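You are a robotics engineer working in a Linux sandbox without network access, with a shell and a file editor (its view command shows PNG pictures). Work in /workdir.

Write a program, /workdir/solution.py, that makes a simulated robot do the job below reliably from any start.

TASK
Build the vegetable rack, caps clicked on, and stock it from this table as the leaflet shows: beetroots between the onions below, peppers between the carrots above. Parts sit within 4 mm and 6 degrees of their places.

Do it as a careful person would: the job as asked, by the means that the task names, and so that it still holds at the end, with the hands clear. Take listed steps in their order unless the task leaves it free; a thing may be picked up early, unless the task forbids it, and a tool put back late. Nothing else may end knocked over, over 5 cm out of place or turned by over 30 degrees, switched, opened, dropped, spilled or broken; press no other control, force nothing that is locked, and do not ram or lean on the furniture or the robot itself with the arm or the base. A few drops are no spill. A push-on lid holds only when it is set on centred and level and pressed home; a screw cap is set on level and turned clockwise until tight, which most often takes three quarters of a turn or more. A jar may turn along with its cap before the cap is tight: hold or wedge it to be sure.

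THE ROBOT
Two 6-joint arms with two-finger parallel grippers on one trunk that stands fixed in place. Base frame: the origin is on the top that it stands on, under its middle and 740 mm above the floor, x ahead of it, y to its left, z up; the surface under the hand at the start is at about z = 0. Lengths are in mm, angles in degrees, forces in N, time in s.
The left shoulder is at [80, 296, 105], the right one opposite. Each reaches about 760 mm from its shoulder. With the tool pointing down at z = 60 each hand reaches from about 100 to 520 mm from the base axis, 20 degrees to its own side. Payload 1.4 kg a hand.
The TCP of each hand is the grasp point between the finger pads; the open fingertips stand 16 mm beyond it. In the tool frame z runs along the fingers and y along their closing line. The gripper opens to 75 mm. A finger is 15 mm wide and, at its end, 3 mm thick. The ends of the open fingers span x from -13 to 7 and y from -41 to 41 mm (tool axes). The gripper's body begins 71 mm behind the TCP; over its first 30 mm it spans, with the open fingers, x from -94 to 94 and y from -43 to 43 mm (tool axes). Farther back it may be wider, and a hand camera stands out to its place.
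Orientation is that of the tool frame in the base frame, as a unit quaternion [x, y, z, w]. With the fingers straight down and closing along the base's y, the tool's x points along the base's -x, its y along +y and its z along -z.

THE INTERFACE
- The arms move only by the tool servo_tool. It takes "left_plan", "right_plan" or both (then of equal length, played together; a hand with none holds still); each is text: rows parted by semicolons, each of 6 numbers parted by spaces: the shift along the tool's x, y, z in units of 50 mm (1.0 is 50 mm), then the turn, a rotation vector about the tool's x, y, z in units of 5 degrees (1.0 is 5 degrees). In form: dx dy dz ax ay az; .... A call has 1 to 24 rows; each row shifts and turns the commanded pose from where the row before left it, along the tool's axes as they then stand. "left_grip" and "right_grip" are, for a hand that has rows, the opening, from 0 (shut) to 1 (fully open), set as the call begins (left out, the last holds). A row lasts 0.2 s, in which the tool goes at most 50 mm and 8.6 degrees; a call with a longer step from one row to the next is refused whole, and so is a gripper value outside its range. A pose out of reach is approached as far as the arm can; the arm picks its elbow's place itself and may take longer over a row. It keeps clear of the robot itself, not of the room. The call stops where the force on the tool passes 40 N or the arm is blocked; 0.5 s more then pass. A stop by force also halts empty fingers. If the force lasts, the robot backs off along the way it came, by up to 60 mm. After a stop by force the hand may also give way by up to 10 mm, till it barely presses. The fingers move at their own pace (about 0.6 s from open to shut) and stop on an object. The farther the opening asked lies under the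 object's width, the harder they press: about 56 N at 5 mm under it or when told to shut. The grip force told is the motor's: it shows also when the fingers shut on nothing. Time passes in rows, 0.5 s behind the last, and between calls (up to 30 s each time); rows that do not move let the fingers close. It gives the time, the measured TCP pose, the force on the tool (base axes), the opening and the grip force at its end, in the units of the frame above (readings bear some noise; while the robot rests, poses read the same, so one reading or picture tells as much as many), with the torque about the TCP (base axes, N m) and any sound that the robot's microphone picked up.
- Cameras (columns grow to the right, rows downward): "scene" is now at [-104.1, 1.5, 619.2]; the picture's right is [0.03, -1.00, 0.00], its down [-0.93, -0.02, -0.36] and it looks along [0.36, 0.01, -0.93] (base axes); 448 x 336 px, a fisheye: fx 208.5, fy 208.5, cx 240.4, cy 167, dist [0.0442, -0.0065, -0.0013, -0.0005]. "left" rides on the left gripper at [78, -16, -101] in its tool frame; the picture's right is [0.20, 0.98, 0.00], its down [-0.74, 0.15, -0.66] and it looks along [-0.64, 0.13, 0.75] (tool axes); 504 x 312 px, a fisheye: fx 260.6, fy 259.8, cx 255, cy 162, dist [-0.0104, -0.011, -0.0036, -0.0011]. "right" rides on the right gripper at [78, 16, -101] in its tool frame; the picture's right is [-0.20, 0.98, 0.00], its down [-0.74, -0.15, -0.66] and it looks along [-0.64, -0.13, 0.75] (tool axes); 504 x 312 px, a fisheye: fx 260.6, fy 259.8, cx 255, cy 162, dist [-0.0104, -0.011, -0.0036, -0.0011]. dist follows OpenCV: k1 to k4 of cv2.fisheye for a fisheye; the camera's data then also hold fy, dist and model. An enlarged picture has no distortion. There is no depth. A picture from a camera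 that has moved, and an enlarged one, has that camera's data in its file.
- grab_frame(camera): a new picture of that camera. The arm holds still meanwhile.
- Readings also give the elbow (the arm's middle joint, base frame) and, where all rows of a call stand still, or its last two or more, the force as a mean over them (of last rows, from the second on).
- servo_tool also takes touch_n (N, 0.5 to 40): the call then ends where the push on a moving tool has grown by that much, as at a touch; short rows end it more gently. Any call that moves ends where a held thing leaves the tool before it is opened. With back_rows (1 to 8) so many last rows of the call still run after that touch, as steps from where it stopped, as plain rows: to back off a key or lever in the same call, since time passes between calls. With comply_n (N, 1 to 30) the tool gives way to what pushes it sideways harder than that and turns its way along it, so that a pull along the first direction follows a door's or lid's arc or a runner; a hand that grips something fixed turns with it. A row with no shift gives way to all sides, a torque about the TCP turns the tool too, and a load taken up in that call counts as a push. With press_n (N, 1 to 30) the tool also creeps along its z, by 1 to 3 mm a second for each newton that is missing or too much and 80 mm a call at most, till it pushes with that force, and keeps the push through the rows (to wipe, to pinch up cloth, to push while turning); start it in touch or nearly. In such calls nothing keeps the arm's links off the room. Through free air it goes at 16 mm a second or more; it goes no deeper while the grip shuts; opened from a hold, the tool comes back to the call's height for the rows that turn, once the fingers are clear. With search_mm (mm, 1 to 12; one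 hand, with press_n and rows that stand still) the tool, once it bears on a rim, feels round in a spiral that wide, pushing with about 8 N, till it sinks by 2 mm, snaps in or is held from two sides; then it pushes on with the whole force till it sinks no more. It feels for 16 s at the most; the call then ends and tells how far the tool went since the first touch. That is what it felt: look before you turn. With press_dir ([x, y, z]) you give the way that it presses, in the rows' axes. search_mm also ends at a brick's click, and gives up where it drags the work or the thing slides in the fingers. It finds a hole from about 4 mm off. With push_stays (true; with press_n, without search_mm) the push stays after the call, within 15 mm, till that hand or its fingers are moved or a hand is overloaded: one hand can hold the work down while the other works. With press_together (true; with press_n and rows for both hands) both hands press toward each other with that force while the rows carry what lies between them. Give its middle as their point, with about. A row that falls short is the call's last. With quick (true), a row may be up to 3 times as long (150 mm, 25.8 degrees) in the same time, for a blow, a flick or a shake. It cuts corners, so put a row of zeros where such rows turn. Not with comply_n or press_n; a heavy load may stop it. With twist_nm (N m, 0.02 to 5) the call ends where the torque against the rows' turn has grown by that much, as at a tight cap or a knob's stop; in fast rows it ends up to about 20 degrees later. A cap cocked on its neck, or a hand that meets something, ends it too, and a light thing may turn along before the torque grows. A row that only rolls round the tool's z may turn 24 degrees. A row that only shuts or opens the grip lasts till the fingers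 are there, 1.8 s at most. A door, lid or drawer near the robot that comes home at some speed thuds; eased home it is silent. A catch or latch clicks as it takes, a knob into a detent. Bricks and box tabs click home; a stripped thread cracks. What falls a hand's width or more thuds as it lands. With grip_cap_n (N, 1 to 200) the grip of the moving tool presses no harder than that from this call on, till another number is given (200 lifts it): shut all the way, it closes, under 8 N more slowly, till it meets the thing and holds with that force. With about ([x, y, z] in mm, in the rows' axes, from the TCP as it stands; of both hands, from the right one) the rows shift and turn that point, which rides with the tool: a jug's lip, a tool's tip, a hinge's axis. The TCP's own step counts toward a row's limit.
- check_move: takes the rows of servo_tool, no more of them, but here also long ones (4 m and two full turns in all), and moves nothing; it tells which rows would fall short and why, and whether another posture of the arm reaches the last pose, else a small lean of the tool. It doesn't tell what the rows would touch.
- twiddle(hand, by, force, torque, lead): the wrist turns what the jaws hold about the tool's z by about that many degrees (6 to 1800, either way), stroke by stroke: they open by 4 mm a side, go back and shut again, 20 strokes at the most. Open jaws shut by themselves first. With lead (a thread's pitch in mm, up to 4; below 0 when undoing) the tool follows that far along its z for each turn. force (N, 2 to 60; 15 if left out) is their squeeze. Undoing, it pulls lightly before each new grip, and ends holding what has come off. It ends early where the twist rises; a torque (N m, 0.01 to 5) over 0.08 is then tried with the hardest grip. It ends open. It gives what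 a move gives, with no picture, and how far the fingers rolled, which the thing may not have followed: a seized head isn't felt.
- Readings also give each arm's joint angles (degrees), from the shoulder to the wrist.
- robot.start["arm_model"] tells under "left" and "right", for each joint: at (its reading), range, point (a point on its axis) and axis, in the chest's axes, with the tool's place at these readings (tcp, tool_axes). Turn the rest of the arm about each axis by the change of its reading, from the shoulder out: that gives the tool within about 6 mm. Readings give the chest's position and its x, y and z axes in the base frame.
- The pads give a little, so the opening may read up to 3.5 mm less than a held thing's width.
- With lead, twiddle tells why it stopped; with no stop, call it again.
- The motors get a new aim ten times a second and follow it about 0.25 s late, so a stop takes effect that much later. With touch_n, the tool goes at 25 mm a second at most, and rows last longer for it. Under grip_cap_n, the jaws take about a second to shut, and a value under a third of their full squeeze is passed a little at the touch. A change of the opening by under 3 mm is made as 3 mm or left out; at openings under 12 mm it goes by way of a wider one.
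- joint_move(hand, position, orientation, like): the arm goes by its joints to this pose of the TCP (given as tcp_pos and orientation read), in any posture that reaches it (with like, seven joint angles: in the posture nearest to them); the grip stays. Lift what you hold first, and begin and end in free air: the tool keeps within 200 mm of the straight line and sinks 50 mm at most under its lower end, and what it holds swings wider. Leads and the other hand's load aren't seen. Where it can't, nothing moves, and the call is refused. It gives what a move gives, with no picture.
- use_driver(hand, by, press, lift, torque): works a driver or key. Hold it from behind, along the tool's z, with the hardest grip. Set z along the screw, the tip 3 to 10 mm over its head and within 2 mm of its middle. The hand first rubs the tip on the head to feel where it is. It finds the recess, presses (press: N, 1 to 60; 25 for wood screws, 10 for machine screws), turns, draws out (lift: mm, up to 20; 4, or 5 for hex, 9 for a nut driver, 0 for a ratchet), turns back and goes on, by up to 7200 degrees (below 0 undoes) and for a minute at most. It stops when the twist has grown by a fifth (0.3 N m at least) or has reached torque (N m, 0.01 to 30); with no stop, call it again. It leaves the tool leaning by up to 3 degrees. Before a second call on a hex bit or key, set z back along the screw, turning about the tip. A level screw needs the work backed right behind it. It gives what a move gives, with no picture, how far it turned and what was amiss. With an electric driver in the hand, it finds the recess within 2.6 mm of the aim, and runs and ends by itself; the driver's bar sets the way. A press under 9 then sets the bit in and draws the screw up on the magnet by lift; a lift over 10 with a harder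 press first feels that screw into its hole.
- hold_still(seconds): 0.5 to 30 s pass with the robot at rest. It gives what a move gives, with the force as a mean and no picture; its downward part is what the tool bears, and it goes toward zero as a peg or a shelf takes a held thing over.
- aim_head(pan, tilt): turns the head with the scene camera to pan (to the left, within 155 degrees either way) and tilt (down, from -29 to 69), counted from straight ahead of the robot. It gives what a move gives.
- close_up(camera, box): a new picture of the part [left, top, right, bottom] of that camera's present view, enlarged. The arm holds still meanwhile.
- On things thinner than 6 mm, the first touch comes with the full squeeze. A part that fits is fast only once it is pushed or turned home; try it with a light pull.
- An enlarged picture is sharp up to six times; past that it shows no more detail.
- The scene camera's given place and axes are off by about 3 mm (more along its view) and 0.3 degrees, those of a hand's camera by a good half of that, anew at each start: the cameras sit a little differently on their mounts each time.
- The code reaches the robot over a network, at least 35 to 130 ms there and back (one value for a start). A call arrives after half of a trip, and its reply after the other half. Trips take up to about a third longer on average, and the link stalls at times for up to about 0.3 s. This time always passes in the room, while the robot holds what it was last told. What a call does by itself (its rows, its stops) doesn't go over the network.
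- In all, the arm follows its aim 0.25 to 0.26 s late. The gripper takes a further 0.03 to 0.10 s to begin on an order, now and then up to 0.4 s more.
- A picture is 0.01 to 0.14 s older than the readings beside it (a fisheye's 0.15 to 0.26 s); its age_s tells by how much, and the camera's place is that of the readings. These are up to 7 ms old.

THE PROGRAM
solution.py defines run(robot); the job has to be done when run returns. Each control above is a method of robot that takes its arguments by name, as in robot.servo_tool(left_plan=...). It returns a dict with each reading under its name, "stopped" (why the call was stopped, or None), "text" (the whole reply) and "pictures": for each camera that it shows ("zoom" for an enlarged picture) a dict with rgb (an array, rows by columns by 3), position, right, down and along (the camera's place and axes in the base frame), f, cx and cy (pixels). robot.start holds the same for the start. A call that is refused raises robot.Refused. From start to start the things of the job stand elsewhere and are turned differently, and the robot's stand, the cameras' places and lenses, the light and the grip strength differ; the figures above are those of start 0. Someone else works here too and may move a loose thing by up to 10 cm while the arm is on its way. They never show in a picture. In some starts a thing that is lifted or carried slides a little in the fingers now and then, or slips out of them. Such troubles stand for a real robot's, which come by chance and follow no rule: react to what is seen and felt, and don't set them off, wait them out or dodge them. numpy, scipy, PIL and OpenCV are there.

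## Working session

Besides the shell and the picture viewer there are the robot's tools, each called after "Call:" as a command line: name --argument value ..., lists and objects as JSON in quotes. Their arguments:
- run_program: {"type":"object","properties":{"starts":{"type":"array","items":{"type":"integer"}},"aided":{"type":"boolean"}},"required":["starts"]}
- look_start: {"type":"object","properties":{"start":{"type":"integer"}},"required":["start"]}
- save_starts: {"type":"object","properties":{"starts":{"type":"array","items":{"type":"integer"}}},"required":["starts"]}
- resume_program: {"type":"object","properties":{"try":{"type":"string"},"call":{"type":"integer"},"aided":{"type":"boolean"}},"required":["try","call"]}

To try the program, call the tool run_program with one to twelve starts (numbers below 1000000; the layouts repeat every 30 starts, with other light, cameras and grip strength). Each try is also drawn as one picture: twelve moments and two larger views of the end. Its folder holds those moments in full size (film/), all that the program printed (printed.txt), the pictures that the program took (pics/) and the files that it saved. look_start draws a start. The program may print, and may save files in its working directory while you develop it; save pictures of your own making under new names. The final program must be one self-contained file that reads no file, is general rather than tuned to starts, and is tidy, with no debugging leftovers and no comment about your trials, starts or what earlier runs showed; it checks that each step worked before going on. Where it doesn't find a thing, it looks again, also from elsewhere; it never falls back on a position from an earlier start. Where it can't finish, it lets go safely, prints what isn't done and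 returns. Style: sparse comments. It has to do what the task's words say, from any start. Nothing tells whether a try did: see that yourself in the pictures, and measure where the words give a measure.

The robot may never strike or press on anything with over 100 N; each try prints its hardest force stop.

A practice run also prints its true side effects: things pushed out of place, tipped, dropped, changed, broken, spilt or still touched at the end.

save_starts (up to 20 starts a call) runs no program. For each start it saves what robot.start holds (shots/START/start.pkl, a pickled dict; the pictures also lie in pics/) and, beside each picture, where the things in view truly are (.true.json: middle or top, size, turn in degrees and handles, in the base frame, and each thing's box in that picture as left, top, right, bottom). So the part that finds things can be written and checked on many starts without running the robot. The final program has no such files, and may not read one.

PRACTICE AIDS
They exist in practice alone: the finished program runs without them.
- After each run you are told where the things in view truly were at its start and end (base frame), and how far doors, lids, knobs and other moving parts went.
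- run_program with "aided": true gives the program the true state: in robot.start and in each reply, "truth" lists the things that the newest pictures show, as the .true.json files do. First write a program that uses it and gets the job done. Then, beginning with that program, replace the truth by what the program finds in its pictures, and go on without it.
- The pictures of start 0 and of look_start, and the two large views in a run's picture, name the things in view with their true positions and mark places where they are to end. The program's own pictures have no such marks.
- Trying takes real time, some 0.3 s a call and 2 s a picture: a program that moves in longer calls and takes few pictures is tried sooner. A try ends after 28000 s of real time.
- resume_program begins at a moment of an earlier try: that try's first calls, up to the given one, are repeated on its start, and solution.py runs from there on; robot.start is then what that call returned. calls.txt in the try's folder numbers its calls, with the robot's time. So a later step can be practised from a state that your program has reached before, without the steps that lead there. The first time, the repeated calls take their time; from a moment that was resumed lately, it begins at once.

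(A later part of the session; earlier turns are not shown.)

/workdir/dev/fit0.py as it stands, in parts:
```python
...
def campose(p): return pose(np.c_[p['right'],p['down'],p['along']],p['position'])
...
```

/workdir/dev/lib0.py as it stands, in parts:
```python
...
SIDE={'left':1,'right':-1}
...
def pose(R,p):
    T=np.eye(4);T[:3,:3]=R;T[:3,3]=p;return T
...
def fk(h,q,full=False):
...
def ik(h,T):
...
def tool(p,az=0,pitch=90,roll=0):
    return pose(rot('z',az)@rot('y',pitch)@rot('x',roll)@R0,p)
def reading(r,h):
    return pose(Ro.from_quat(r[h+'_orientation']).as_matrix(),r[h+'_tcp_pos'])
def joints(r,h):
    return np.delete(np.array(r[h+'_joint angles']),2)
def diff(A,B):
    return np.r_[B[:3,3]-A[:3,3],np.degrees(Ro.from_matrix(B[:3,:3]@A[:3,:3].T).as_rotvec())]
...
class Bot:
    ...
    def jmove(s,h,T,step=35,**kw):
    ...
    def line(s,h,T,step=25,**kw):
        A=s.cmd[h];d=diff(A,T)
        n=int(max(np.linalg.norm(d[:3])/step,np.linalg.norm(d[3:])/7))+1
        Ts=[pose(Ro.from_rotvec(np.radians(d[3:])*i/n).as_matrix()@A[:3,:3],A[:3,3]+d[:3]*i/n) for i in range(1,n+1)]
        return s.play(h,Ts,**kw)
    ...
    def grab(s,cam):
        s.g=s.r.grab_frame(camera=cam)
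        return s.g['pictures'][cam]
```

View /workdir/tmp/a.png

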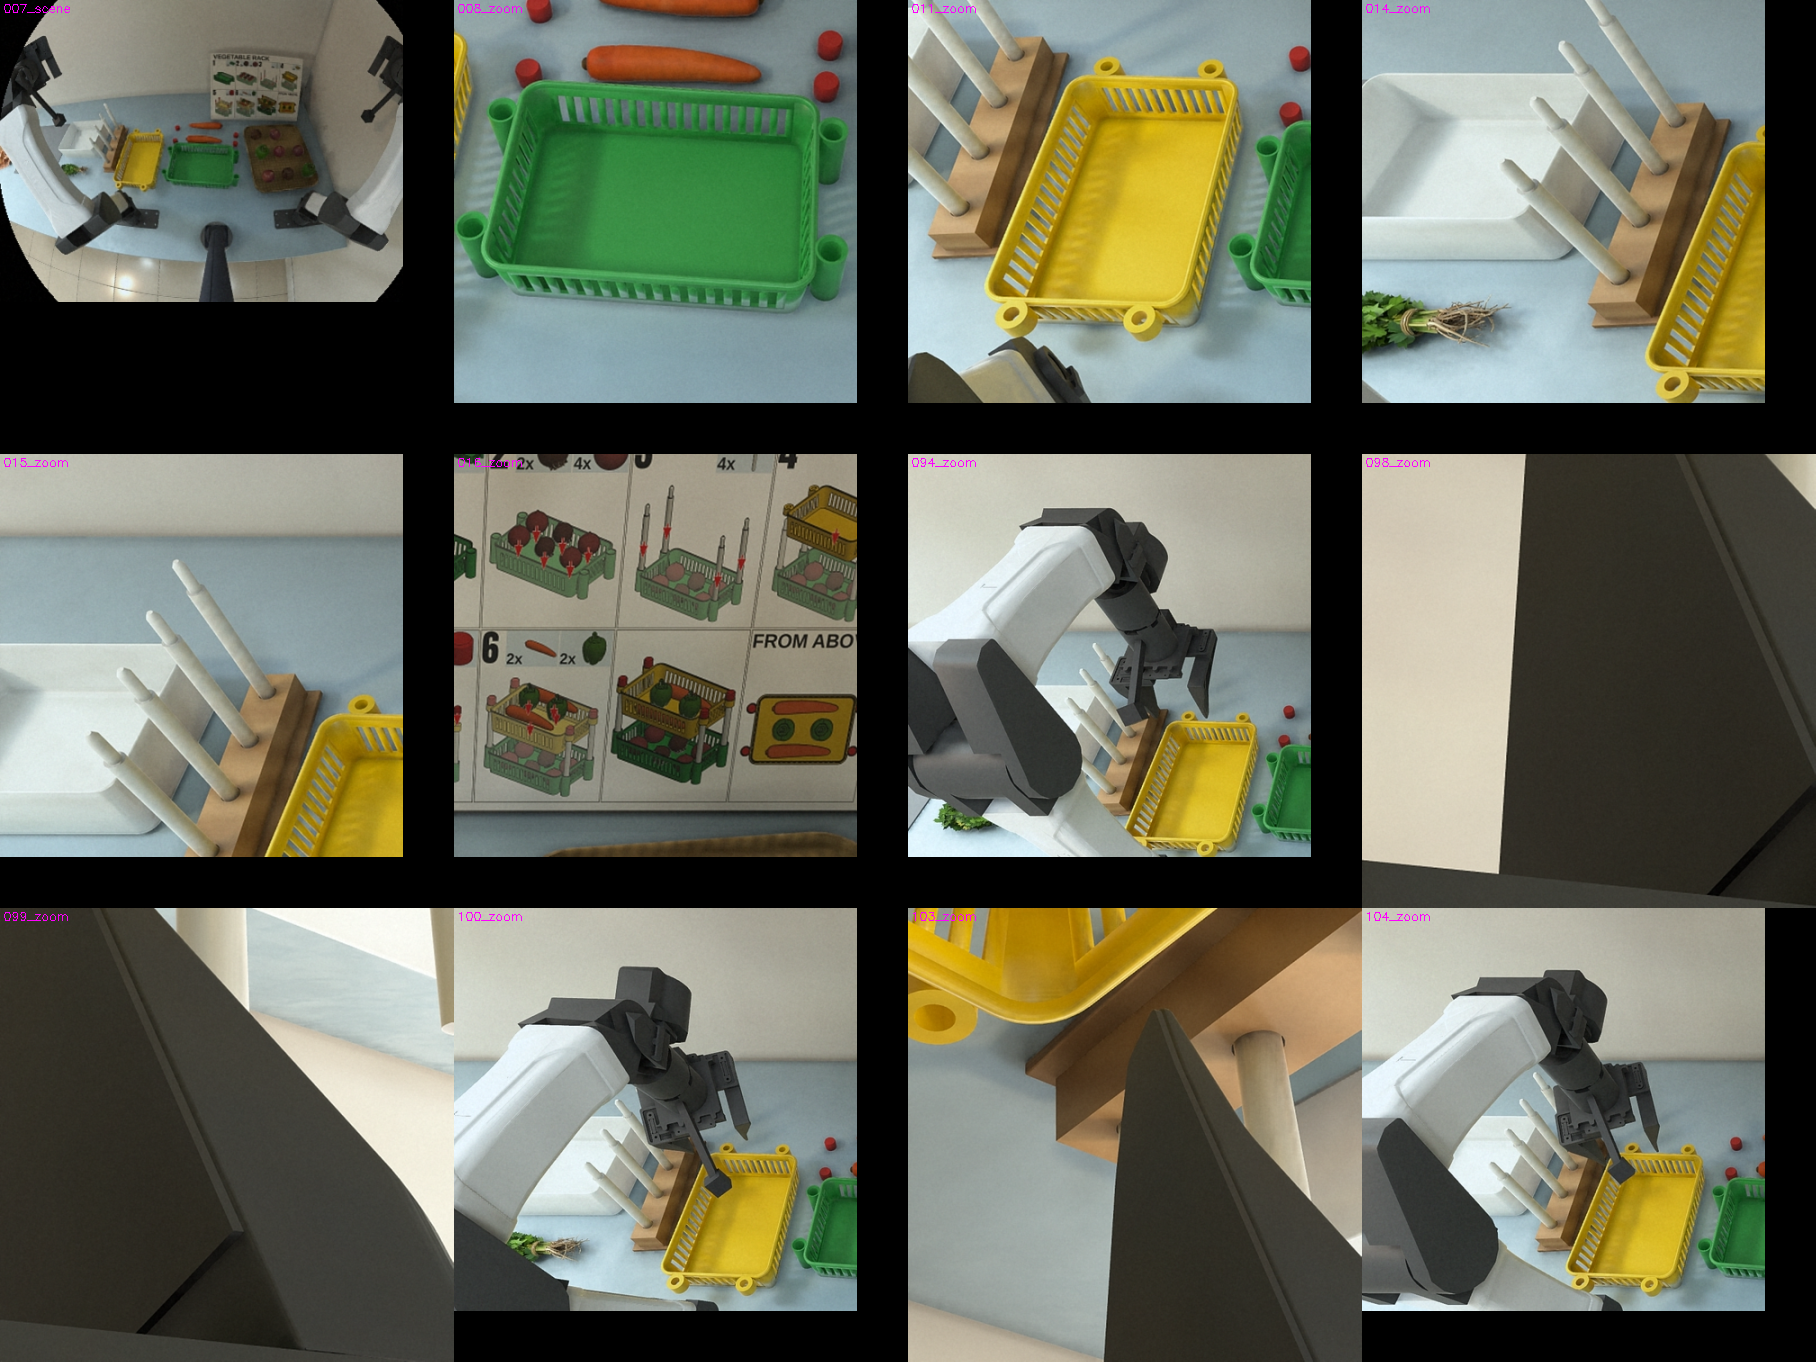

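```bash
cd /workdir; cat tmp/f2.py; echo ------; cat tmp/f3.py; echo -----; cat tmp/f4.py
```

```text
import sys;sys.path.insert(0,'dev')
from fit0 import *
S,LOG=pickle.load(open('runs/006_start6/e2.pkl','rb'))
G=pose(rot('z',-94),[259,55,0]);Y=pose(rot('z',-2),[283,299,0])
groups=[('green',G,S[1:4]),('yellow',Y,S[4:7])]
for L in LOG:
    if L['cmd'][0,3]<300: groups.append(('green',G,[L['pic']]+L['z']))
groups.append(('yellow',Y,[LOG[-3]['pic']]+LOG[-3]['z']))
groups.append(('yellow',Y,[LOG[-1]['pic']]+LOG[-1]['z']))
D=dict(DIM);keys=list(D)
Ts=[]
for kind,W,ps in groups:
    for p in ps: p['f32']=p['rgb'].astype(np.float32);p['sc']=score(p['rgb'],kind)
    p=ps[0];M=basket(kind);T=np.linalg.inv(campose(p))@W
    if p.get('model'):T=coarse(p,M,T,p['sc'])
    T,info=fit(p,M,T,p['sc']);Ts.append(T)
for it in range(14):
    Ms={k:basket(k,D) for k in ('green','yellow')}
    Md={k:[basket(k,{**D,q:D[q]+1e-4}) for q in keys] for k in Ms}
    N=len(keys)+6*len(groups);H=np.zeros((N,N));g=np.zeros(N);allr=[]
    for gi,(kind,W,ps) in enumerate(groups):
        T=Ts[gi];M=Ms[kind]
        for pi,p in enumerate(ps):
            hz=p['f']>1000 and gi>1
            if hz and it<3: continue
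            i,uv,n=silhouette(p,M,T)
            if len(i)<5:continue
            e,ok=measure(p,p['sc'],uv,n,(10 if it<8 else 4) if hz else 2.5);i,e,n=i[ok],e[ok],n[ok]
            if len(i)<3:continue
            f=lambda T,M=M:((contour(p,M['E'][i],T)[1]-e)*n).sum(1)
            bk='bias' if p.get('model') else 'bias2';r0=f(T);r=r0+D[bk];J=np.zeros((len(r),N))
            for k in range(len(keys)):
                if len(Md[kind][k]['E'])==len(M['E']):J[:,k]=(f(T,Md[kind][k])-r0)/1e-4
            for k in range(6):J[:,len(keys)+6*gi+k]=(f(nudge(T,np.eye(6)[k]*.01))-r0)/.01
            J[:,keys.index(bk)]=1
            w=1/(1+(r/(2 if hz and it<8 else .6))**2);H+=J.T@(J*w[:,None]);g+=J.T@(w*r);allr.append(np.median(abs(r)))
    def prior(c,v,w):
        global H,g
        j=np.zeros(N)
        for k,x in c.items():j[keys.index(k)]=x
        r=sum(D[k]*x for k,x in c.items())-v;H+=w*np.outer(j,j);g+=w*j*r
    prior({'sx':1,'gR':1},138,300);prior({'zr':1,'rb':1},62,30);prior({'t':1},2.4,3);prior({'rb':1},2,30);prior({'ro':1},1.4,30);prior({'zo':1},57.5,3)
    H+=np.eye(N)*.3
    x=-np.linalg.solve(H,g)
    for k,q in enumerate(keys):D[q]+=x[k]
    Ts=[nudge(T,x[len(keys)+6*gi:][:6]) for gi,T in enumerate(Ts)]
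print({k:round(float(v),3) for k,v in D.items()});print(np.array(allr))
pickle.dump((D,groups,Ts),open('tmp/f2.pkl','wb'))
for (kind,W,ps),T in zip(groups[:2],Ts):print(kind,diff(W,campose(ps[0])@T))
------
import sys;sys.path.insert(0,'dev')
from fit0 import *
S,LOG=pickle.load(open('runs/006_start6/e2.pkl','rb'))
D,groups,Ts=pickle.load(open('tmp/f2.pkl','rb'))
Gs=campose(S[1])@Ts[0]
for L,T in zip([L for L in LOG if L['cmd'][0,3]<300],Ts[2:]):
    h=L['h'];Rd=reading(L['last'],h);C=np.linalg.inv(Rd)@campose(L['pic'])
    true=Gs@np.linalg.inv(T)@np.linalg.inv(C)
    print(h,joints(L['last'],h).round(0),diff(Rd,true).round(1),(ik(h,true)-ik(h,Rd)).round(2),C[:3,3].round(1))
ims=[]
for gi,pi in ((2,1),(2,2),(3,2),(-2,1),(-2,2),(-1,1)):
    kind,W,ps=groups[gi];ims.append(draw(ps[pi],basket(kind,D),Ts[gi],s=1.25))
cv2.imwrite('tmp/a.png',np.vstack([np.hstack(ims[:3]),np.hstack(ims[3:])]))
-----
import sys;sys.path.insert(0,'dev')
from fit0 import *
S,LOG=pickle.load(open('runs/006_start6/e2.pkl','rb'))
O=pickle.load(open('runs/008_start6/e4.pkl','rb'))
M=basket('green');p=S[1]
T,_=fit(p,M,np.linalg.inv(campose(p))@pose(rot('z',-94),[259,55,0]),score(p['rgb'],'green'));Gs=campose(p)@T;print(Gs)
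C=pose(Ro.from_rotvec([-29.48,-36.27,96.77],degrees=True).as_matrix(),[78,16,-100.8])
for p,Rd,a in O:
    h='right';Rc=campose(p)@np.linalg.inv(C)
    sc=score(p['rgb'],'green');T=coarse(p,M,np.linalg.inv(campose(p))@Gs,sc);T,info=fit(p,M,T,sc)
    true=Gs@np.linalg.inv(T)@np.linalg.inv(C)
    print('%5.2f'%a,diff(Rd,Rc),diff(Rc,true),(ik(h,true)-ik(h,Rc)),len(info['r']))
```

```bash
cd /workdir; python3 tmp/f3.py; cat > tmp/c1.py <<'E'
import sys;sys.path.insert(0,'dev')
from fit0 import *
S,LOG=pickle.load(open('runs/006_start6/e2.pkl','rb'))
D,groups,Ts=pickle.load(open('tmp/f2.pkl','rb'))
Gs=campose(S[1])@Ts[0]
print(Gs)
data={'left':[],'right':[]}
for L,T in zip([L for L in LOG if L['cmd'][0,3]<300],Ts[2:]):
    h=L['h'];Rd=reading(L['last'],h);C=np.linalg.inv(Rd)@campose(L['pic'])
    print(h,C[:3,3],Ro.from_matrix(C[:3,:3]).as_rotvec(degrees=True), ik(h,Rd)-ik(h,L['cmd']), ik(h,Rd)-joints(L['last'],h))
E
python3 tmp/c1.py
```

```text
right [ 61.  -3. 102.  61.  90.   1.] [ -2.1 -13.9  -5.3  -0.2   3.6  -4.3] [-2.72 -1.18  2.03  1.1  -2.32  2.55] [  77.1   16.5 -100.7]
right [61. 23. 72. 79. 90.  1.] [ -1.3 -12.6  -3.2  -0.9   2.7  -5.2] [-2.05 -0.86  2.2   0.77 -1.6   3.23] [  76.8   16.1 -100.8]
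right [65. 19. 78. 76. 95. 34.] [ -0.1 -12.   -4.2  -0.8   2.7  -5.2] [-2.04 -0.98  2.43  0.69 -1.7   3.34] [  77.3   16.7 -100.8]
right [ 57.  18.  79.  75.  85. -32.] [ -1.8 -12.8  -3.3  -1.2   3.4  -4.8] [-2.14  0.14  0.66  1.83 -1.79  2.89] [  77.1   16.  -100.5]
right [ 62. -25. 120.  56.  90.   1.] [ -3.  -12.7  -4.1  -0.1   4.1  -3.9] [-3.33 -0.99  0.91  2.18 -2.79  2.11] [  77.3   16.3 -101. ]
right [ 68. -15. 116.  51.  94.  77.] [  0.2 -13.2  -7.3  -0.4   3.7  -3.7] [-2.27 -1.7   2.53  1.1  -2.15  2.8 ] [  77.7   16.9 -100.8]
right [ 54. -16. 115.  51.  87. -75.] [ -1.5 -13.   -7.2  -0.2   4.6  -3.4] [-2.93  0.32 -0.19  2.61 -2.9   2.06] [  77.2   15.6 -100.3]
right [64. 28. 66. 84. 94. 64.] [  1.2 -10.8  -4.5  -0.9   2.   -5.3] [-1.68 -1.35  3.29  0.02 -1.31  3.69] [  77.5   16.6 -100.9]
right [67.  3. 99. 60. 97. 51.] [  0.5 -11.5  -3.9  -0.4   3.3  -4.7] [-2.21 -0.92  1.72  1.25 -2.04  3.23] [  77.6   16.4 -100.6]
right [ 61.  -3. 102.  60.  91.   2.] [ -2.  -11.9  -5.2  -0.3   3.5  -4.2] [-2.41 -0.72  1.58  1.15 -2.13  2.66] [  77.1   16.7 -100.7]
left [ 51. -23. 116.  65.  90.   1.] [ 0.  -2.5 -0.1 -1.1  0.1 -1. ] [-0.28 -0.3   0.34 -0.81 -1.13 -0.89] [  78.   -15.7 -100.4]
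left [51.  2. 99. 74. 90.  1.] [ 0.2 -3.  -1.8 -1.3  0.3 -0.7] [-0.2  -0.28  0.64 -1.22 -1.14 -0.83] [  77.8  -15.7 -100.4]
left [ 57.  -2. 102.  73.  96.  36.] [-0.4 -1.7 -2.1 -0.7  0.6 -0.5] [-0.25 -0.03  0.54 -0.83 -0.95 -0.6 ] [  77.6  -15.8 -100.9]
left [ 46.  -2. 102.  72.  85. -34.] [-0.1 -4.6 -1.  -1.5  0.  -0.6] [ 0.05 -0.27  0.46 -1.18 -1.13 -0.39] [  77.9  -15.7 -100.3]
left [ 54. -45. 127.  68.  92.   3.] [-1.  -2.2  0.5 -1.2 -0.1 -1.3] [-0.43 -0.74  0.39 -0.68 -1.41 -1.17] [  77.9  -16.  -100.5]
left [ 40. -36. 126.  61.  85. -78.] [-2.7 -4.7  0.5 -1.   0.2 -1.5] [ 0.4  -0.39  0.15 -0.24 -1.31 -0.48] [  78.   -16.2 -100.2]
left [ 63. -35. 126.  60.  96.  81.] [-4.1  0.2 -2.5 -0.   0.2 -1. ] [ 0.67 -0.42  0.74 -0.27 -0.34 -0.23] [  77.6  -16.3 -100.2]
left [ 56. -20. 118.  61.  94.  40.] [-1.8 -1.6 -1.4 -0.7  0.3 -0.8] [ 0.08 -0.28  0.62 -0.75 -0.8  -0.43] [  77.7  -15.5 -100.5]
[[ -0.07   1.    -0.   262.35]
 [ -1.    -0.07  -0.    54.69]
 [ -0.     0.     1.    -1.3 ]
 [  0.     0.     0.     1.  ]]
right [  77.07   16.49 -100.69] [-29.51 -36.26  96.69] [ 0.08 -0.37 -0.56 -0.1  -0.22 -0.06] [ 0.02 -0.06 -0.01 -0.06 -0.06  0.03]
right [  76.84   16.06 -100.81] [-29.57 -36.23  96.68] [ 0.08 -0.66  1.11 -0.69 -0.14  0.03] [ 0.05 -0.03  0.15 -0.07  0.03  0.1 ]
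right [  77.29   16.68 -100.77] [-29.6  -36.36  96.67] [-0.42  1.   -0.51  0.45 -0.63 -0.81] [ 0.02  0.03  0.01 -0.01 -0.09  0.03]
right [  77.07   16.05 -100.53] [-29.49 -36.24  96.74] [ 0.28  0.64  0.05 -0.21  0.51  0.71] [-0.03 -0.06 -0.02 -0.01  0.01  0.01]
right [  77.26   16.26 -101.02] [-29.47 -36.29  96.65] [ 0.04  0.72 -0.34  0.1  -0.46 -0.34] [-0.02  0.02  0.05 -0.1  -0.09 -0.01]
right [  77.68   16.91 -100.77] [-29.51 -36.13  96.74] [ 0.02 -0.02  0.72  0.01 -0.15 -0.31] [ 0.09 -0.01 -0.06  0.03  0.12  0.06]
right [  77.17   15.59 -100.35] [-29.45 -36.2   96.74] [ 0.05  0.04  0.32 -0.07  0.29  0.18] [-0.05 -0.07 -0.01 -0.01 -0.05 -0.03]
right [  77.51   16.58 -100.9 ] [-29.58 -36.23  96.79] [-0.24 -0.45  0.7  -0.64 -0.28 -0.25] [ 0.08 -0.02 -0.06  0.07  0.01 -0.02]
right [  77.56   16.42 -100.58] [-29.64 -36.21  96.71] [-0.41  0.72  0.09 -0.2  -0.44  0.25] [-0.03  0.01  0.02  0.05 -0.02  0.01]
right [  77.06   16.72 -100.69] [-29.48 -36.3   96.76] [ 0.16  0.35  0.   -0.76  0.47  0.48] [-0.09 -0.05  0.06 -0.02 -0.07 -0.03]
left [  78.    -15.67 -100.35] [-34.48 -28.05  74.66] [-0.13  0.07 -0.75 -0.45 -0.09 -0.17] [ 0.08  0.11 -0.03  0.1   0.03  0.05]
left [  77.77  -15.7  -100.39] [-34.45 -27.94  74.7 ] [-0.02 -0.96  1.3  -0.62  0.33  0.12] [-0.03 -0.04  0.02  0.03  0.01  0.01]
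left [  77.58  -15.75 -100.88] [-34.38 -27.89  74.78] [-0.24  0.38 -0.09 -0.01 -0.36 -0.55] [ 0.01 -0.11  0.05 -0.1   0.01  0.09]
left [  77.92  -15.67 -100.3 ] [-34.37 -27.96  74.7 ] [ 0.38  0.34 -0.07  0.05  0.62  0.74] [ 0.06 -0.02  0.05  0.05  0.05  0.02]
left [  77.87  -16.02 -100.54] [-34.5  -27.92  74.75] [ 0.66  0.61 -0.36 -0.12  0.1   0.27] [-0.17 -0.04  0.03 -0.03 -0.17 -0.15]
left [  77.98  -16.19 -100.19] [-34.42 -27.86  74.7 ] [-0.25 -0.05  0.41  0.54  0.24 -0.07] [ 0.03  0.04 -0.06 -0.04  0.05 -0.02]
left [  77.61  -16.32 -100.18] [-34.37 -27.96  74.56] [-0.06  0.03  0.59  0.02 -0.22 -0.44] [-0.01 -0.03 -0.04  0.08  0.05 -0.14]
left [  77.7   -15.53 -100.48] [-34.47 -28.04  74.76] [ 0.01 -0.48  0.96 -0.5   0.37  0.24] [-0.05  0.03  0.04  0.03  0.02  0.07]
```

```bash
cd /workdir; cat > tmp/c2.py <<'E'
import sys;sys.path.insert(0,'dev')
from fit0 import *
S,LOG=pickle.load(open('runs/006_start6/e2.pkl','rb'))
D,groups,Ts=pickle.load(open('tmp/f2.pkl','rb'))
Gs=campose(S[1])@Ts[0]
MT={'right':pose(Ro.from_rotvec([-29.53,-36.25,96.72],degrees=True).as_matrix(),[77.3,16.3,-100.7]),'left':pose(Ro.from_rotvec([-34.43,-27.95,74.7],degrees=True).as_matrix(),[77.8,-15.9,-100.4])}
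data={'left':[],'right':[]}
for L,T in zip([L for L in LOG if L['cmd'][0,3]<300],Ts[2:]):
    h=L['h'];q=ik(h,campose(L['pic'])@np.linalg.inv(MT[h]))
    data[h].append((q,Gs@np.linalg.inv(T),ik(h,L['cmd'])))
def small(x): return pose(Ro.from_rotvec(np.radians(x[3:])).as_matrix(),x[:3])
def grav(h,q):
    def U(q):
        T,p=fk(h,q,True)
        return 9.81e-3*(1.4*(p[0][2]+p[1][2])/2+1.0*(p[1][2]+p[2][2])/2+.45*p[2][2]+.4*p[3][2]+.9*(T@[-35,0,-110,1])[2])
    return np.array([(U(q+d*.01)-U(q))/np.radians(.01) for d in np.eye(6)])
def model(h,q,x,qc):
    B=pose(np.eye(3),[60,300*SIDE[h],60])
    qq=q+x[:6]+x[18:24]*grav(h,q)+x[24:30]*(q-[50,0,100,60,90,0])/57+x[30:36]*np.tanh((qc-q)/.15)
    return B@small(x[6:12])@np.linalg.inv(B)@fk(h,qq)@small(x[12:18])
def run(name,sg,noise=np.array([.15,.1,.1,.1,.1,.1])):
  out=[]
  for h in data:
    def solve(ds):
        x=np.zeros(36)
        for it in range(3):
            H=np.diag(1/sg**2);g=x/sg**2
            for q,C,qc in ds:
                f=lambda x,q=q:diff(C@np.linalg.inv(MT[h]),model(h,q,x,qc))
                r=f(x);J=np.stack([(f(x+d*1e-3)-r)/1e-3 for d in np.eye(36)],1)
                Rn=(J[:,:6]*noise**2)@J[:,:6].T+np.diag([.3]*3+[.05]*3)**2;W=np.linalg.inv(Rn)
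                H=H+J.T@W@J;g=g+J.T@W@r
            x=x-np.linalg.solve(H,g)
        return x,np.sqrt(np.diag(np.linalg.inv(H)))
    x,s=solve(data[h]);print(name,h);print(x.reshape(-1,6));
    E=[]
    for k,(q,C,qc) in enumerate(data[h]):
        xk,_=solve(data[h][:k]+data[h][k+1:]);E.append(diff(C@np.linalg.inv(MT[h]),model(h,q,xk,qc)))
        if V:print('   ',E[-1],ik(h,C@np.linalg.inv(MT[h]))-ik(h,model(h,q,x,qc)),qc-q)
    print(' loo rms',np.sqrt((np.array(E)**2).mean(0)), 'sd mount',s[12:18])
e=1e-6;V=1
base=[2]*6+[3,3,3,.3,.3,.3]+[2,2,2,.2,.2,.2]
run('plain',np.array(base+[e]*18));V=0
run('grav',np.array(base+[.2,.2,.2,.6,.6,.6]+[e]*12))
run('scale',np.array(base+[e]*6+[.7]*6+[e]*6))
run('back',np.array(base+[e]*12+[.2]*6))
run('all',np.array(base+[.2,.2,.2,.6,.6,.6]+[.7]*6+[.2]*6))
E
python3 tmp/c2.py
```

```text
plain left
[[-0.12  0.23 -0.69  0.06 -1.39 -0.67]
 [-1.12  1.2  -4.48  0.21 -0.17  0.  ]
 [-1.3   1.31 -0.9  -0.04 -0.38 -0.  ]
 [ 0.   -0.   -0.   -0.   -0.    0.  ]
 [-0.    0.    0.   -0.   -0.    0.  ]
 [-0.    0.   -0.   -0.    0.   -0.  ]]
    [-0.94 -0.19 -0.68  0.03  0.04 -0.03] [-0.2   0.06 -0.16  0.06 -0.06 -0.17] [0.21 0.04 0.69 0.51 0.14 0.24]
    [-0.49 -0.17  0.02  0.18  0.04  0.09] [-0.09 -0.09  0.07 -0.12 -0.07 -0.16] [ 0.06  0.96 -1.29  0.63 -0.34 -0.09]
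    [-0.92 -0.15  0.58 -0.21 -0.3  -0.28] [-0.21  0.28 -0.14  0.14 -0.09  0.03] [ 0.28 -0.45  0.25 -0.15  0.4   0.63]
    [ 0.24  0.55 -0.64  0.09  0.37 -0.15] [ 0.14 -0.18  0.04 -0.16  0.17  0.24] [-0.33 -0.38  0.07 -0.07 -0.6  -0.67]
    [-0.91 -0.42 -0.23  0.41  0.1   0.18] [-0.43 -0.18  0.02 -0.17 -0.37 -0.47] [-0.82 -0.59  0.39  0.07 -0.26 -0.38]
    [ 2.25 -0.76 -0.04 -0.19 -0.06  0.17] [ 0.19 -0.17 -0.02  0.23  0.03  0.01] [ 0.26  0.1  -0.53 -0.44 -0.31  0.04]
    [ 1.3   0.07  2.17 -0.49  0.05  0.1 ] [0.3  0.15 0.15 0.03 0.2  0.12] [ 0.13 -0.03 -0.64  0.14  0.28  0.39]
    [ 0.53  0.31  0.61 -0.12 -0.16 -0.15] [0.1  0.12 0.01 0.04 0.03 0.23] [ 0.04  0.53 -0.96  0.5  -0.4  -0.12]
 loo rms [1.11 0.39 0.89 0.26 0.18 0.16] sd mount [0.31 0.36 1.23 0.06 0.07 0.2 ]
plain right
[[-0.62  0.56 -0.16  1.76 -1.83  4.57]
 [ 5.86 -8.19 -4.4  -0.35 -0.36 -0.01]
 [ 0.58 -1.75 -3.69 -0.31 -0.12  0.06]
 [ 0.   -0.    0.   -0.   -0.    0.  ]
 [-0.    0.   -0.   -0.   -0.    0.  ]
 [-0.   -0.    0.   -0.    0.    0.  ]]
    [ 0.16  1.32  0.61 -0.24  0.15  0.05] [-0.1  -0.46  0.56 -0.35 -0.01 -0.05] [-0.13  0.31  0.63  0.08  0.17  0.03]
    [0.43 0.34 0.08 0.02 0.17 0.04] [ 0.07 -0.16  0.22 -0.13  0.13  0.1 ] [-0.06  0.55 -0.91  0.63  0.16  0.04]
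    [-0.55  0.19  0.6   0.17 -0.17  0.2 ] [-0.12  0.19 -0.11  0.13 -0.05  0.06] [ 0.35 -1.02  0.6  -0.46  0.52  0.75]
    [ 0.62 -0.85 -0.53  0.2  -0.05 -0.2 ] [ 0.16  0.19 -0.33  0.27  0.04 -0.01] [-0.27 -0.74  0.04  0.2  -0.53 -0.72]
    [ 0.68 -0.18 -1.85 -0.04  0.2   0.17] [ 0.22 -0.1  -0.19  0.16  0.25  0.28] [-0.08 -0.71  0.41 -0.19  0.36  0.35]
    [-0.3   2.41  2.24 -0.1   0.   -0.25] [-0.19 -0.25  0.52 -0.31 -0.15 -0.31] [-0.11 -0.08 -0.62  0.04  0.2   0.25]
    [-0.67 -1.17 -1.32 -0.02 -0.28 -0.49] [-0.01  0.14 -0.33  0.27 -0.25 -0.27] [-0.07 -0.24 -0.18  0.12 -0.38 -0.2 ]
    [-0.6  -0.24  1.34  0.05  0.07  0.15] [-0.03  0.07  0.12 -0.16  0.06  0.09] [ 0.2   0.48 -0.68  0.67  0.28  0.16]
    [-1.34 -1.07 -1.28  0.08 -0.34  0.26] [-0.23  0.34 -0.61  0.44 -0.21  0.06] [ 0.35 -0.68 -0.16  0.32  0.43 -0.25]
    [ 0.12 -1.    0.48 -0.07  0.21 -0.11] [ 0.19  0.01  0.1  -0.26  0.14  0.04] [-0.22 -0.4   0.07  0.73 -0.54 -0.6 ]
 loo rms [0.64 1.1  1.22 0.12 0.19 0.23] sd mount [0.31 0.35 0.81 0.06 0.06 0.2 ]
grav left
[[-0.14 -0.28 -0.56 -0.49 -1.39 -0.68]
 [-0.46  0.36 -0.86  0.16 -0.22  0.  ]
 [-0.88  1.26  0.78 -0.03 -0.35 -0.  ]
 [ 0.   -0.07 -0.09 -0.62 -0.1   0.06]
 [-0.    0.    0.   -0.   -0.    0.  ]
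 [-0.    0.   -0.   -0.    0.   -0.  ]]
 loo rms [1.07 0.39 0.99 0.28 0.2  0.16] sd mount [0.36 0.36 1.42 0.06 0.07 0.2 ]
grav right
[[-0.62 -0.23 -0.58  2.01 -1.81  4.57]
 [ 6.52 -6.88 -3.31 -0.28 -0.38 -0.01]
 [ 0.91 -1.85 -0.82 -0.31 -0.1   0.06]
 [ 0.   -0.07 -0.07 -0.37 -0.24  0.04]
 [-0.    0.    0.   -0.   -0.    0.  ]
 [-0.   -0.   -0.   -0.    0.    0.  ]]
 loo rms [0.54 1.06 1.22 0.13 0.19 0.23] sd mount [0.34 0.35 1.33 0.06 0.06 0.2 ]
scale left
[[-0.12  0.34 -0.53 -0.02 -1.38 -0.67]
 [-1.14  1.27 -1.96  0.17 -0.22  0.  ]
 [-1.04  1.24  0.75 -0.02 -0.37 -0.  ]
 [ 0.   -0.   -0.   -0.   -0.    0.  ]
 [-0.25  0.42  0.37 -0.69 -0.24 -0.01]
 [-0.   -0.   -0.   -0.    0.   -0.  ]]
 loo rms [1.17 0.44 0.97 0.29 0.2  0.22] sd mount [0.5  0.36 1.57 0.06 0.09 0.2 ]
scale right
[[-0.52  0.33 -0.27  2.24 -1.78  4.56]
 [ 6.27 -7.16 -3.57 -0.23 -0.38 -0.01]
 [ 0.6  -1.79 -0.88 -0.32 -0.15  0.06]
 [-0.   -0.   -0.   -0.   -0.   -0.  ]
 [-0.46  0.55  0.15 -0.29 -0.56  0.06]
 [-0.   -0.   -0.   -0.    0.    0.  ]]
 loo rms [0.54 1.01 1.25 0.13 0.19 0.23] sd mount [0.46 0.36 1.45 0.06 0.07 0.2 ]
back left
[[-0.12  0.23 -0.89  0.25 -1.42 -0.67]
 [-1.11  1.12 -4.92  0.22 -0.17  0.  ]
 [-1.08  1.51 -0.55 -0.08 -0.36 -0.  ]
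 [ 0.   -0.   -0.   -0.   -0.    0.  ]
 [-0.    0.    0.   -0.   -0.    0.  ]
 [-0.04 -0.02 -0.08 -0.08  0.01 -0.04]]
 loo rms [1.2  0.43 0.94 0.25 0.21 0.19] sd mount [0.34 0.38 1.3  0.07 0.08 0.2 ]
back right
[[-0.59  0.57 -0.09  1.69 -1.75  4.6 ]
 [ 5.85 -8.2  -4.26 -0.3  -0.31 -0.01]
 [ 0.63 -1.72 -3.94 -0.31 -0.12  0.06]
 [ 0.   -0.    0.    0.   -0.   -0.  ]
 [-0.    0.   -0.   -0.   -0.    0.  ]
 [-0.12 -0.06 -0.01 -0.05 -0.    0.03]]
 loo rms [0.49 1.21 1.64 0.13 0.2  0.19] sd mount [0.36 0.35 0.85 0.06 0.07 0.2 ]
all left
[[-0.13 -0.15 -0.39 -0.15 -1.43 -0.69]
 [-0.35  0.24 -1.5   0.15 -0.25  0.  ]
 [-0.47  1.47  1.2  -0.07 -0.3  -0.  ]
 [ 0.   -0.05 -0.01 -0.5  -0.13  0.02]
 [-0.32  0.14  0.05 -0.54 -0.08 -0.01]
 [-0.03 -0.02 -0.08 -0.1   0.02 -0.04]]
 loo rms [1.16 0.56 1.13 0.28 0.26 0.27] sd mount [0.55 0.38 1.64 0.07 0.1  0.2 ]
all right
[[-0.54 -0.37 -0.21  2.09 -1.71  4.58]
 [ 6.88 -6.1  -3.04 -0.2  -0.35 -0.01]
 [ 0.85 -1.72 -0.72 -0.33 -0.13  0.06]
 [-0.   -0.07 -0.05 -0.25 -0.21 -0.07]
 [-0.25  0.16 -0.18 -0.36 -0.62  0.05]
 [-0.09 -0.11 -0.04 -0.09  0.02  0.02]]
 loo rms [0.38 1.12 1.73 0.1  0.19 0.22] sd mount [0.52 0.36 1.51 0.06 0.08 0.2 ]
```

```bash
cd /workdir; head -48 runs/008_start6/printed.txt | cut -c1-200; grep -n "dq" runs/006_start6/printed.txt | cut -c1-220 | head -30
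```

```text
0.00 [ 0.02 -0.3  -1.19  0.06 -0.45 -0.41] [0.1, 0.5, 1.6] 13.0
0.25 [-0.13 -0.24 -0.79  0.06 -0.56 -0.51] [0.3, -3.6, -0.6] 13.9
0.50 [-0.16 -0.39 -0.5  -0.03 -0.46 -0.25] [3.6, 3.4, 3.7] 14.6
0.75 [-0.33 -0.52 -0.54 -0.29 -0.65 -0.52] [0.8, 0.4, 0.8] 15.4
1.00 [-0.34 -0.41 -0.57 -0.33 -0.56 -0.28] [0.5, -0.8, 2.2] 16.2
1.25 [-0.31 -0.38 -0.63 -0.34 -0.6  -0.51] [-0.4, -2.0, 0.1] 17.0
1.50 [-0.38 -0.49 -0.47 -0.32 -0.71 -0.42] [1.3, 2.6, 2.9] 17.8
1.75 [-0.26 -0.57 -0.21 -0.41 -0.41 -0.67] [2.3, 1.5, 1.4] 18.6
2.00 [-0.33 -0.32 -0.26 -0.07 -0.46 -0.56] [-0.2, -3.3, -0.9] 19.3
1.75 [-0.19 -0.19  0.06  0.07 -0.24 -0.27] [0.3, -1.0, 0.2] 20.1
1.50 [-0.01  0.13  0.25  0.15 -0.02 -0.09] [-2.0, -3.1, -1.3] 20.9
1.25 [0.18 0.28 0.54 0.13 0.19 0.19] [-1.3, -1.5, -0.8] 21.7
1.00 [0.32 0.56 0.65 0.33 0.41 0.43] [-3.1, -3.7, -3.9] 22.4
0.75 [0.18 0.77 0.47 0.48 0.48 0.55] [-1.6, -0.8, -2.5] 23.3
0.50 [0.06 0.95 0.67 0.24 0.27 0.33] [-0.2, 2.1, -1.3] 24.1
0.25 [0.09 0.82 0.83 0.25 0.31 0.46] [-0.4, -0.1, -2.3] 24.8
0.00 [0.32 0.78 0.88 0.08 0.49 0.47] [-0.3, 0.9, -1.5] 25.6
-0.25 [0.2  0.93 0.89 0.23 0.28 0.27] [-0.4, 1.0, -1.9] 26.5
-0.50 [0.2  0.96 0.59 0.18 0.42 0.48] [-0.5, 0.1, -2.7] 27.2
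-0.75 [0.25 0.9  0.65 0.22 0.43 0.49] [-0.2, 0.1, -1.6] 28.0
-1.00 [ 0.19  0.31  0.6  -0.26  0.36  0.24] [1.6, 4.6, 1.4] 28.8
-1.25 [ 0.08  0.63  0.83 -0.    0.26  0.57] [-0.9, -0.3, -1.6] 29.6
-1.50 [ 0.26  0.47  1.12 -0.06  0.51  0.44] [1.6, 4.1, 0.9] 30.4
-1.75 [0.13 0.89 0.34 0.37 0.29 0.31] [-1.6, 0.2, -2.2] 31.1
-2.00 [0.24 0.69 0.75 0.08 0.5  0.27] [0.6, 1.5, -0.2] 31.9
-1.75 [ 0.01  0.47  0.43 -0.1   0.09  0.06] [-0.7, -0.3, -1.7] 32.8
-1.50 [-0.01  0.22  0.17 -0.19 -0.09 -0.12] [2.1, 3.1, 1.8] 33.5
-1.25 [-0.16 -0.06  0.12 -0.53 -0.23 -0.39] [0.8, 0.7, 1.6] 34.3
-1.00 [-0.1  -0.21 -0.22 -0.33 -0.14 -0.21] [-1.2, -1.6, -1.5] 35.0
-0.75 [-0.28 -0.46 -0.33 -0.4  -0.3  -0.25] [0.4, 1.4, 1.8] 35.9
-0.50 [-0.22 -0.64 -0.11 -0.54 -0.4  -0.51] [0.6, 0.5, 0.1] 36.7
-0.25 [-0.23 -0.47 -0.1  -0.29 -0.29 -0.29] [-0.6, -2.9, -0.7] 37.4
0.00 [-0.24 -0.64 -0.28 -0.42 -0.55 -0.5 ] [0.2, 0.2, 2.1] 38.2
0.25 [-0.2  -0.45 -0.39 -0.22 -0.48 -0.33] [-0.5, 1.0, 1.2] 39.0
0.50 [-0.28 -0.35 -0.4  -0.12 -0.38 -0.37] [2.4, 1.0, 2.2] 39.8
0.75 [-0.39 -0.56 -0.21 -0.35 -0.52 -0.33] [-0.8, -4.5, -0.5] 40.6
1.00 [-0.31 -0.72 -0.2  -0.56 -0.6  -0.51] [-0.3, -0.1, 1.1] 41.3
hold [-0.33 -0.66 -0.25 -0.47 -0.67 -0.53]
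hold [-0.32 -0.68 -0.21 -0.5  -0.67 -0.52]
hold [-0.24 -0.74 -0.08 -0.58 -0.5  -0.45]
dither [ 0.06 -0.01  0.38 -0.16  0.11  0.06]
 right cmd [230.  10. 150.] err [-0.4  -0.6  -1.6  -0.24  0.02 -0.02] dq [-0.02 -0.02  0.42 -0.18  0.03  0.04] F [-1.4, -2.6, -1.4] open 75.0
dither [ 0.06  0.36 -0.16  0.21 -0.03 -0.02]
 right cmd [230.  10. 150.] err [-0.4   0.2  -1.4  -0.34  0.22  0.09] dq [ 0.08  0.28 -0.08  0.12  0.03  0.04] F [-0.4, -0.4, -1.1] open 75.0
jm right cmd [230.  10. 180.] err [-1.   -1.1   1.7   0.32 -0.12  0.16] dq [ 0.08 -0.54  0.37 -0.1  -0.07 -0.06] F [-1.6, -4.1, -3.1] open 75.0
60.9
still right cmd [230.  10. 180.] err [-0.7  -1.1   1.6   0.32 -0.12  0.16] dq [-0.02 -0.54  0.37 -0.1  -0.07 -0.06] F [-3.2, -4.2, -3.4] open 75.0
jm right cmd [230.  10. 152.] err [-0.2   0.5  -1.6  -0.7   0.43  0.09] dq [ 0.08  0.9  -0.91  0.73  0.03  0.04] F [2.7, 4.7, 3.6] open 75.0
2: right cmd [204.48 -39.43 148.86] err [ 0.22  2.43  4.74  0.98 -0.34  0.2 ] dq [ 0.05 -0.31 -0.56 -0.04 -0.16 -0.08] F [0.2, -0.2, 1.6] open 75.0
4: right cmd [232.11   8.43 140.92] err [-1.51 -0.83 -0.82  0.29  0.    0.07] dq [ 0.03 -0.63  0.96 -0.62 -0.17 -0.07] F [-1.5, -5.2, -2.5] open 75.0
6: right cmd [199.34  20.55 143.42] err [ 1.26 -0.25 -3.42 -0.7   0.89  0.46] dq [-0.44  0.96 -0.52  0.46 -0.54 -0.83] F [1.6, 4.5, 1.8] open 75.0
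8: right cmd [259.   -13.89 143.42] err [-0.1   1.09 -3.82 -0.67 -0.04 -0.49] dq [ 0.31  0.69  0.07 -0.2   0.5   0.71] F [2.7, 4.1, 2.2] open 75.0
10: right cmd [174.04 -92.16 152.69] err [-0.44  1.76 -0.89 -0.31  0.43  0.56] dq [ 0.06  0.69 -0.4   0.2  -0.37 -0.33] F [3.2, 3.1, 4.2] open 75.0
12: right cmd [147.22   3.21 162.87] err [-1.52 -2.41 -4.47 -0.68  0.25  0.36] dq [-0.07 -0.01  0.77 -0.03 -0.27 -0.36] F [-0.2, -5.1, -4.9] open 75.0
14: right cmd [270.04 -67.7  162.87] err [-0.14 -1.1  -1.97 -0.33  0.04 -0.25] dq [ 0.1   0.1   0.33 -0.06  0.35  0.22] F [-2.8, -1.1, -2.9] open 75.0
16: right cmd [205.23  55.   140.92] err [ 0.77 -0.4  -0.02  0.46  0.07  0.02] dq [-0.32 -0.43  0.75 -0.71 -0.29 -0.23] F [0.8, 1.1, 1.7] open 75.0
19: right cmd [178.3   13.19 138.73] err [ 1.3   0.61 -4.13 -0.34  0.69 -0.51] dq [-0.38  0.7   0.07 -0.25 -0.42  0.24] F [2.5, 4.8, 1.5] open 75.0
21: right cmd [204.48 -39.43 148.86] err [ 1.82  2.93 -1.16  0.23 -0.44 -0.46] dq [ 0.25  0.39 -0.06 -0.74  0.54  0.52] F [2.4, 5.2, 3.1] open 75.0
23: left cmd [188.91 138.53 148.86] err [ 3.09 -3.33  3.94 -0.9  -0.69 -0.06] dq [-0.21 -0.04 -0.72 -0.55 -0.12 -0.22] F [2.7, 0.4, 2.8] open 75.0
25: left cmd [224.44  96.19 140.92] err [-1.24  3.01 -1.42 -0.02 -0.42  0.17] dq [ 0.01 -0.92  1.27 -0.65  0.31  0.11] F [-2.4, 2.2, -2.5] open 75.0
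27: left cmd [194.26  78.56 143.42] err [ 0.54 -0.16 -1.12  0.12  0.42 -0.35] dq [-0.25  0.49 -0.15  0.09 -0.38 -0.63] F [1.4, -2.3, 1.4] open 75.0
29: left cmd [247.04 122.85 143.42] err [-0.24 -0.25 -1.02  0.64 -0.09  0.44] dq [ 0.32  0.37 -0.12  0.    0.58  0.71] F [-1.6, -0.3, -1.1] open 75.0
31: left cmd [149.78 185.17 152.69] err [-0.18 -2.47  0.81  0.07  0.11 -0.38] dq [ 0.83  0.65 -0.39 -0.09  0.27  0.42] F [0.4, 1.3, 1.6] open 75.0
33: left cmd [248.57 177.76 162.87] err [-1.47  3.44 -3.27  0.76  0.52  0.31] dq [-0.28 -0.09  0.47  0.58  0.19 -0.05] F [-2.0, -1.4, 1.8] open 75.0
35: left cmd [139.92  86.59 162.87] err [-1.22  1.61 -3.87  0.61  0.29 -0.43] dq [-0.05  0.05  0.62 -0.06 -0.28 -0.3 ] F [0.3, 0.6, -2.1] open 75.0
37: left cmd [178.3   96.81 138.73] err [-0.2   1.89 -2.93  0.13 -0.23  0.35] dq [ 0.05 -0.5   0.93 -0.53  0.34  0.17] F [-1.8, 2.0, -3.7] open 75.0
```

```bash
cd /workdir
cat > dev/e5.py <<'E'
def run(robot):
    b=Bot(robot)
    for h in SIDE:
        b.line(h,tool(b.cmd[h][:3,3]+[0,0,140],0,50))
        b.jmove(h,fk(h,[0,-30,75,10,90,0]))
    robot.aim_head(pan=-6,tilt=56)
    p=b.grab('scene');S=[p]
    for v in (70,140):
        for u in (60,148,236,324):
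            S.append(robot.close_up(camera='scene',box=[u,v,u+116,v+116])['pictures']['zoom'])
    pickle.dump(S,open('e5.pkl','wb'))
E
cat dev/lib0.py dev/e5.py > solution.py
```

```text
(no output)
```

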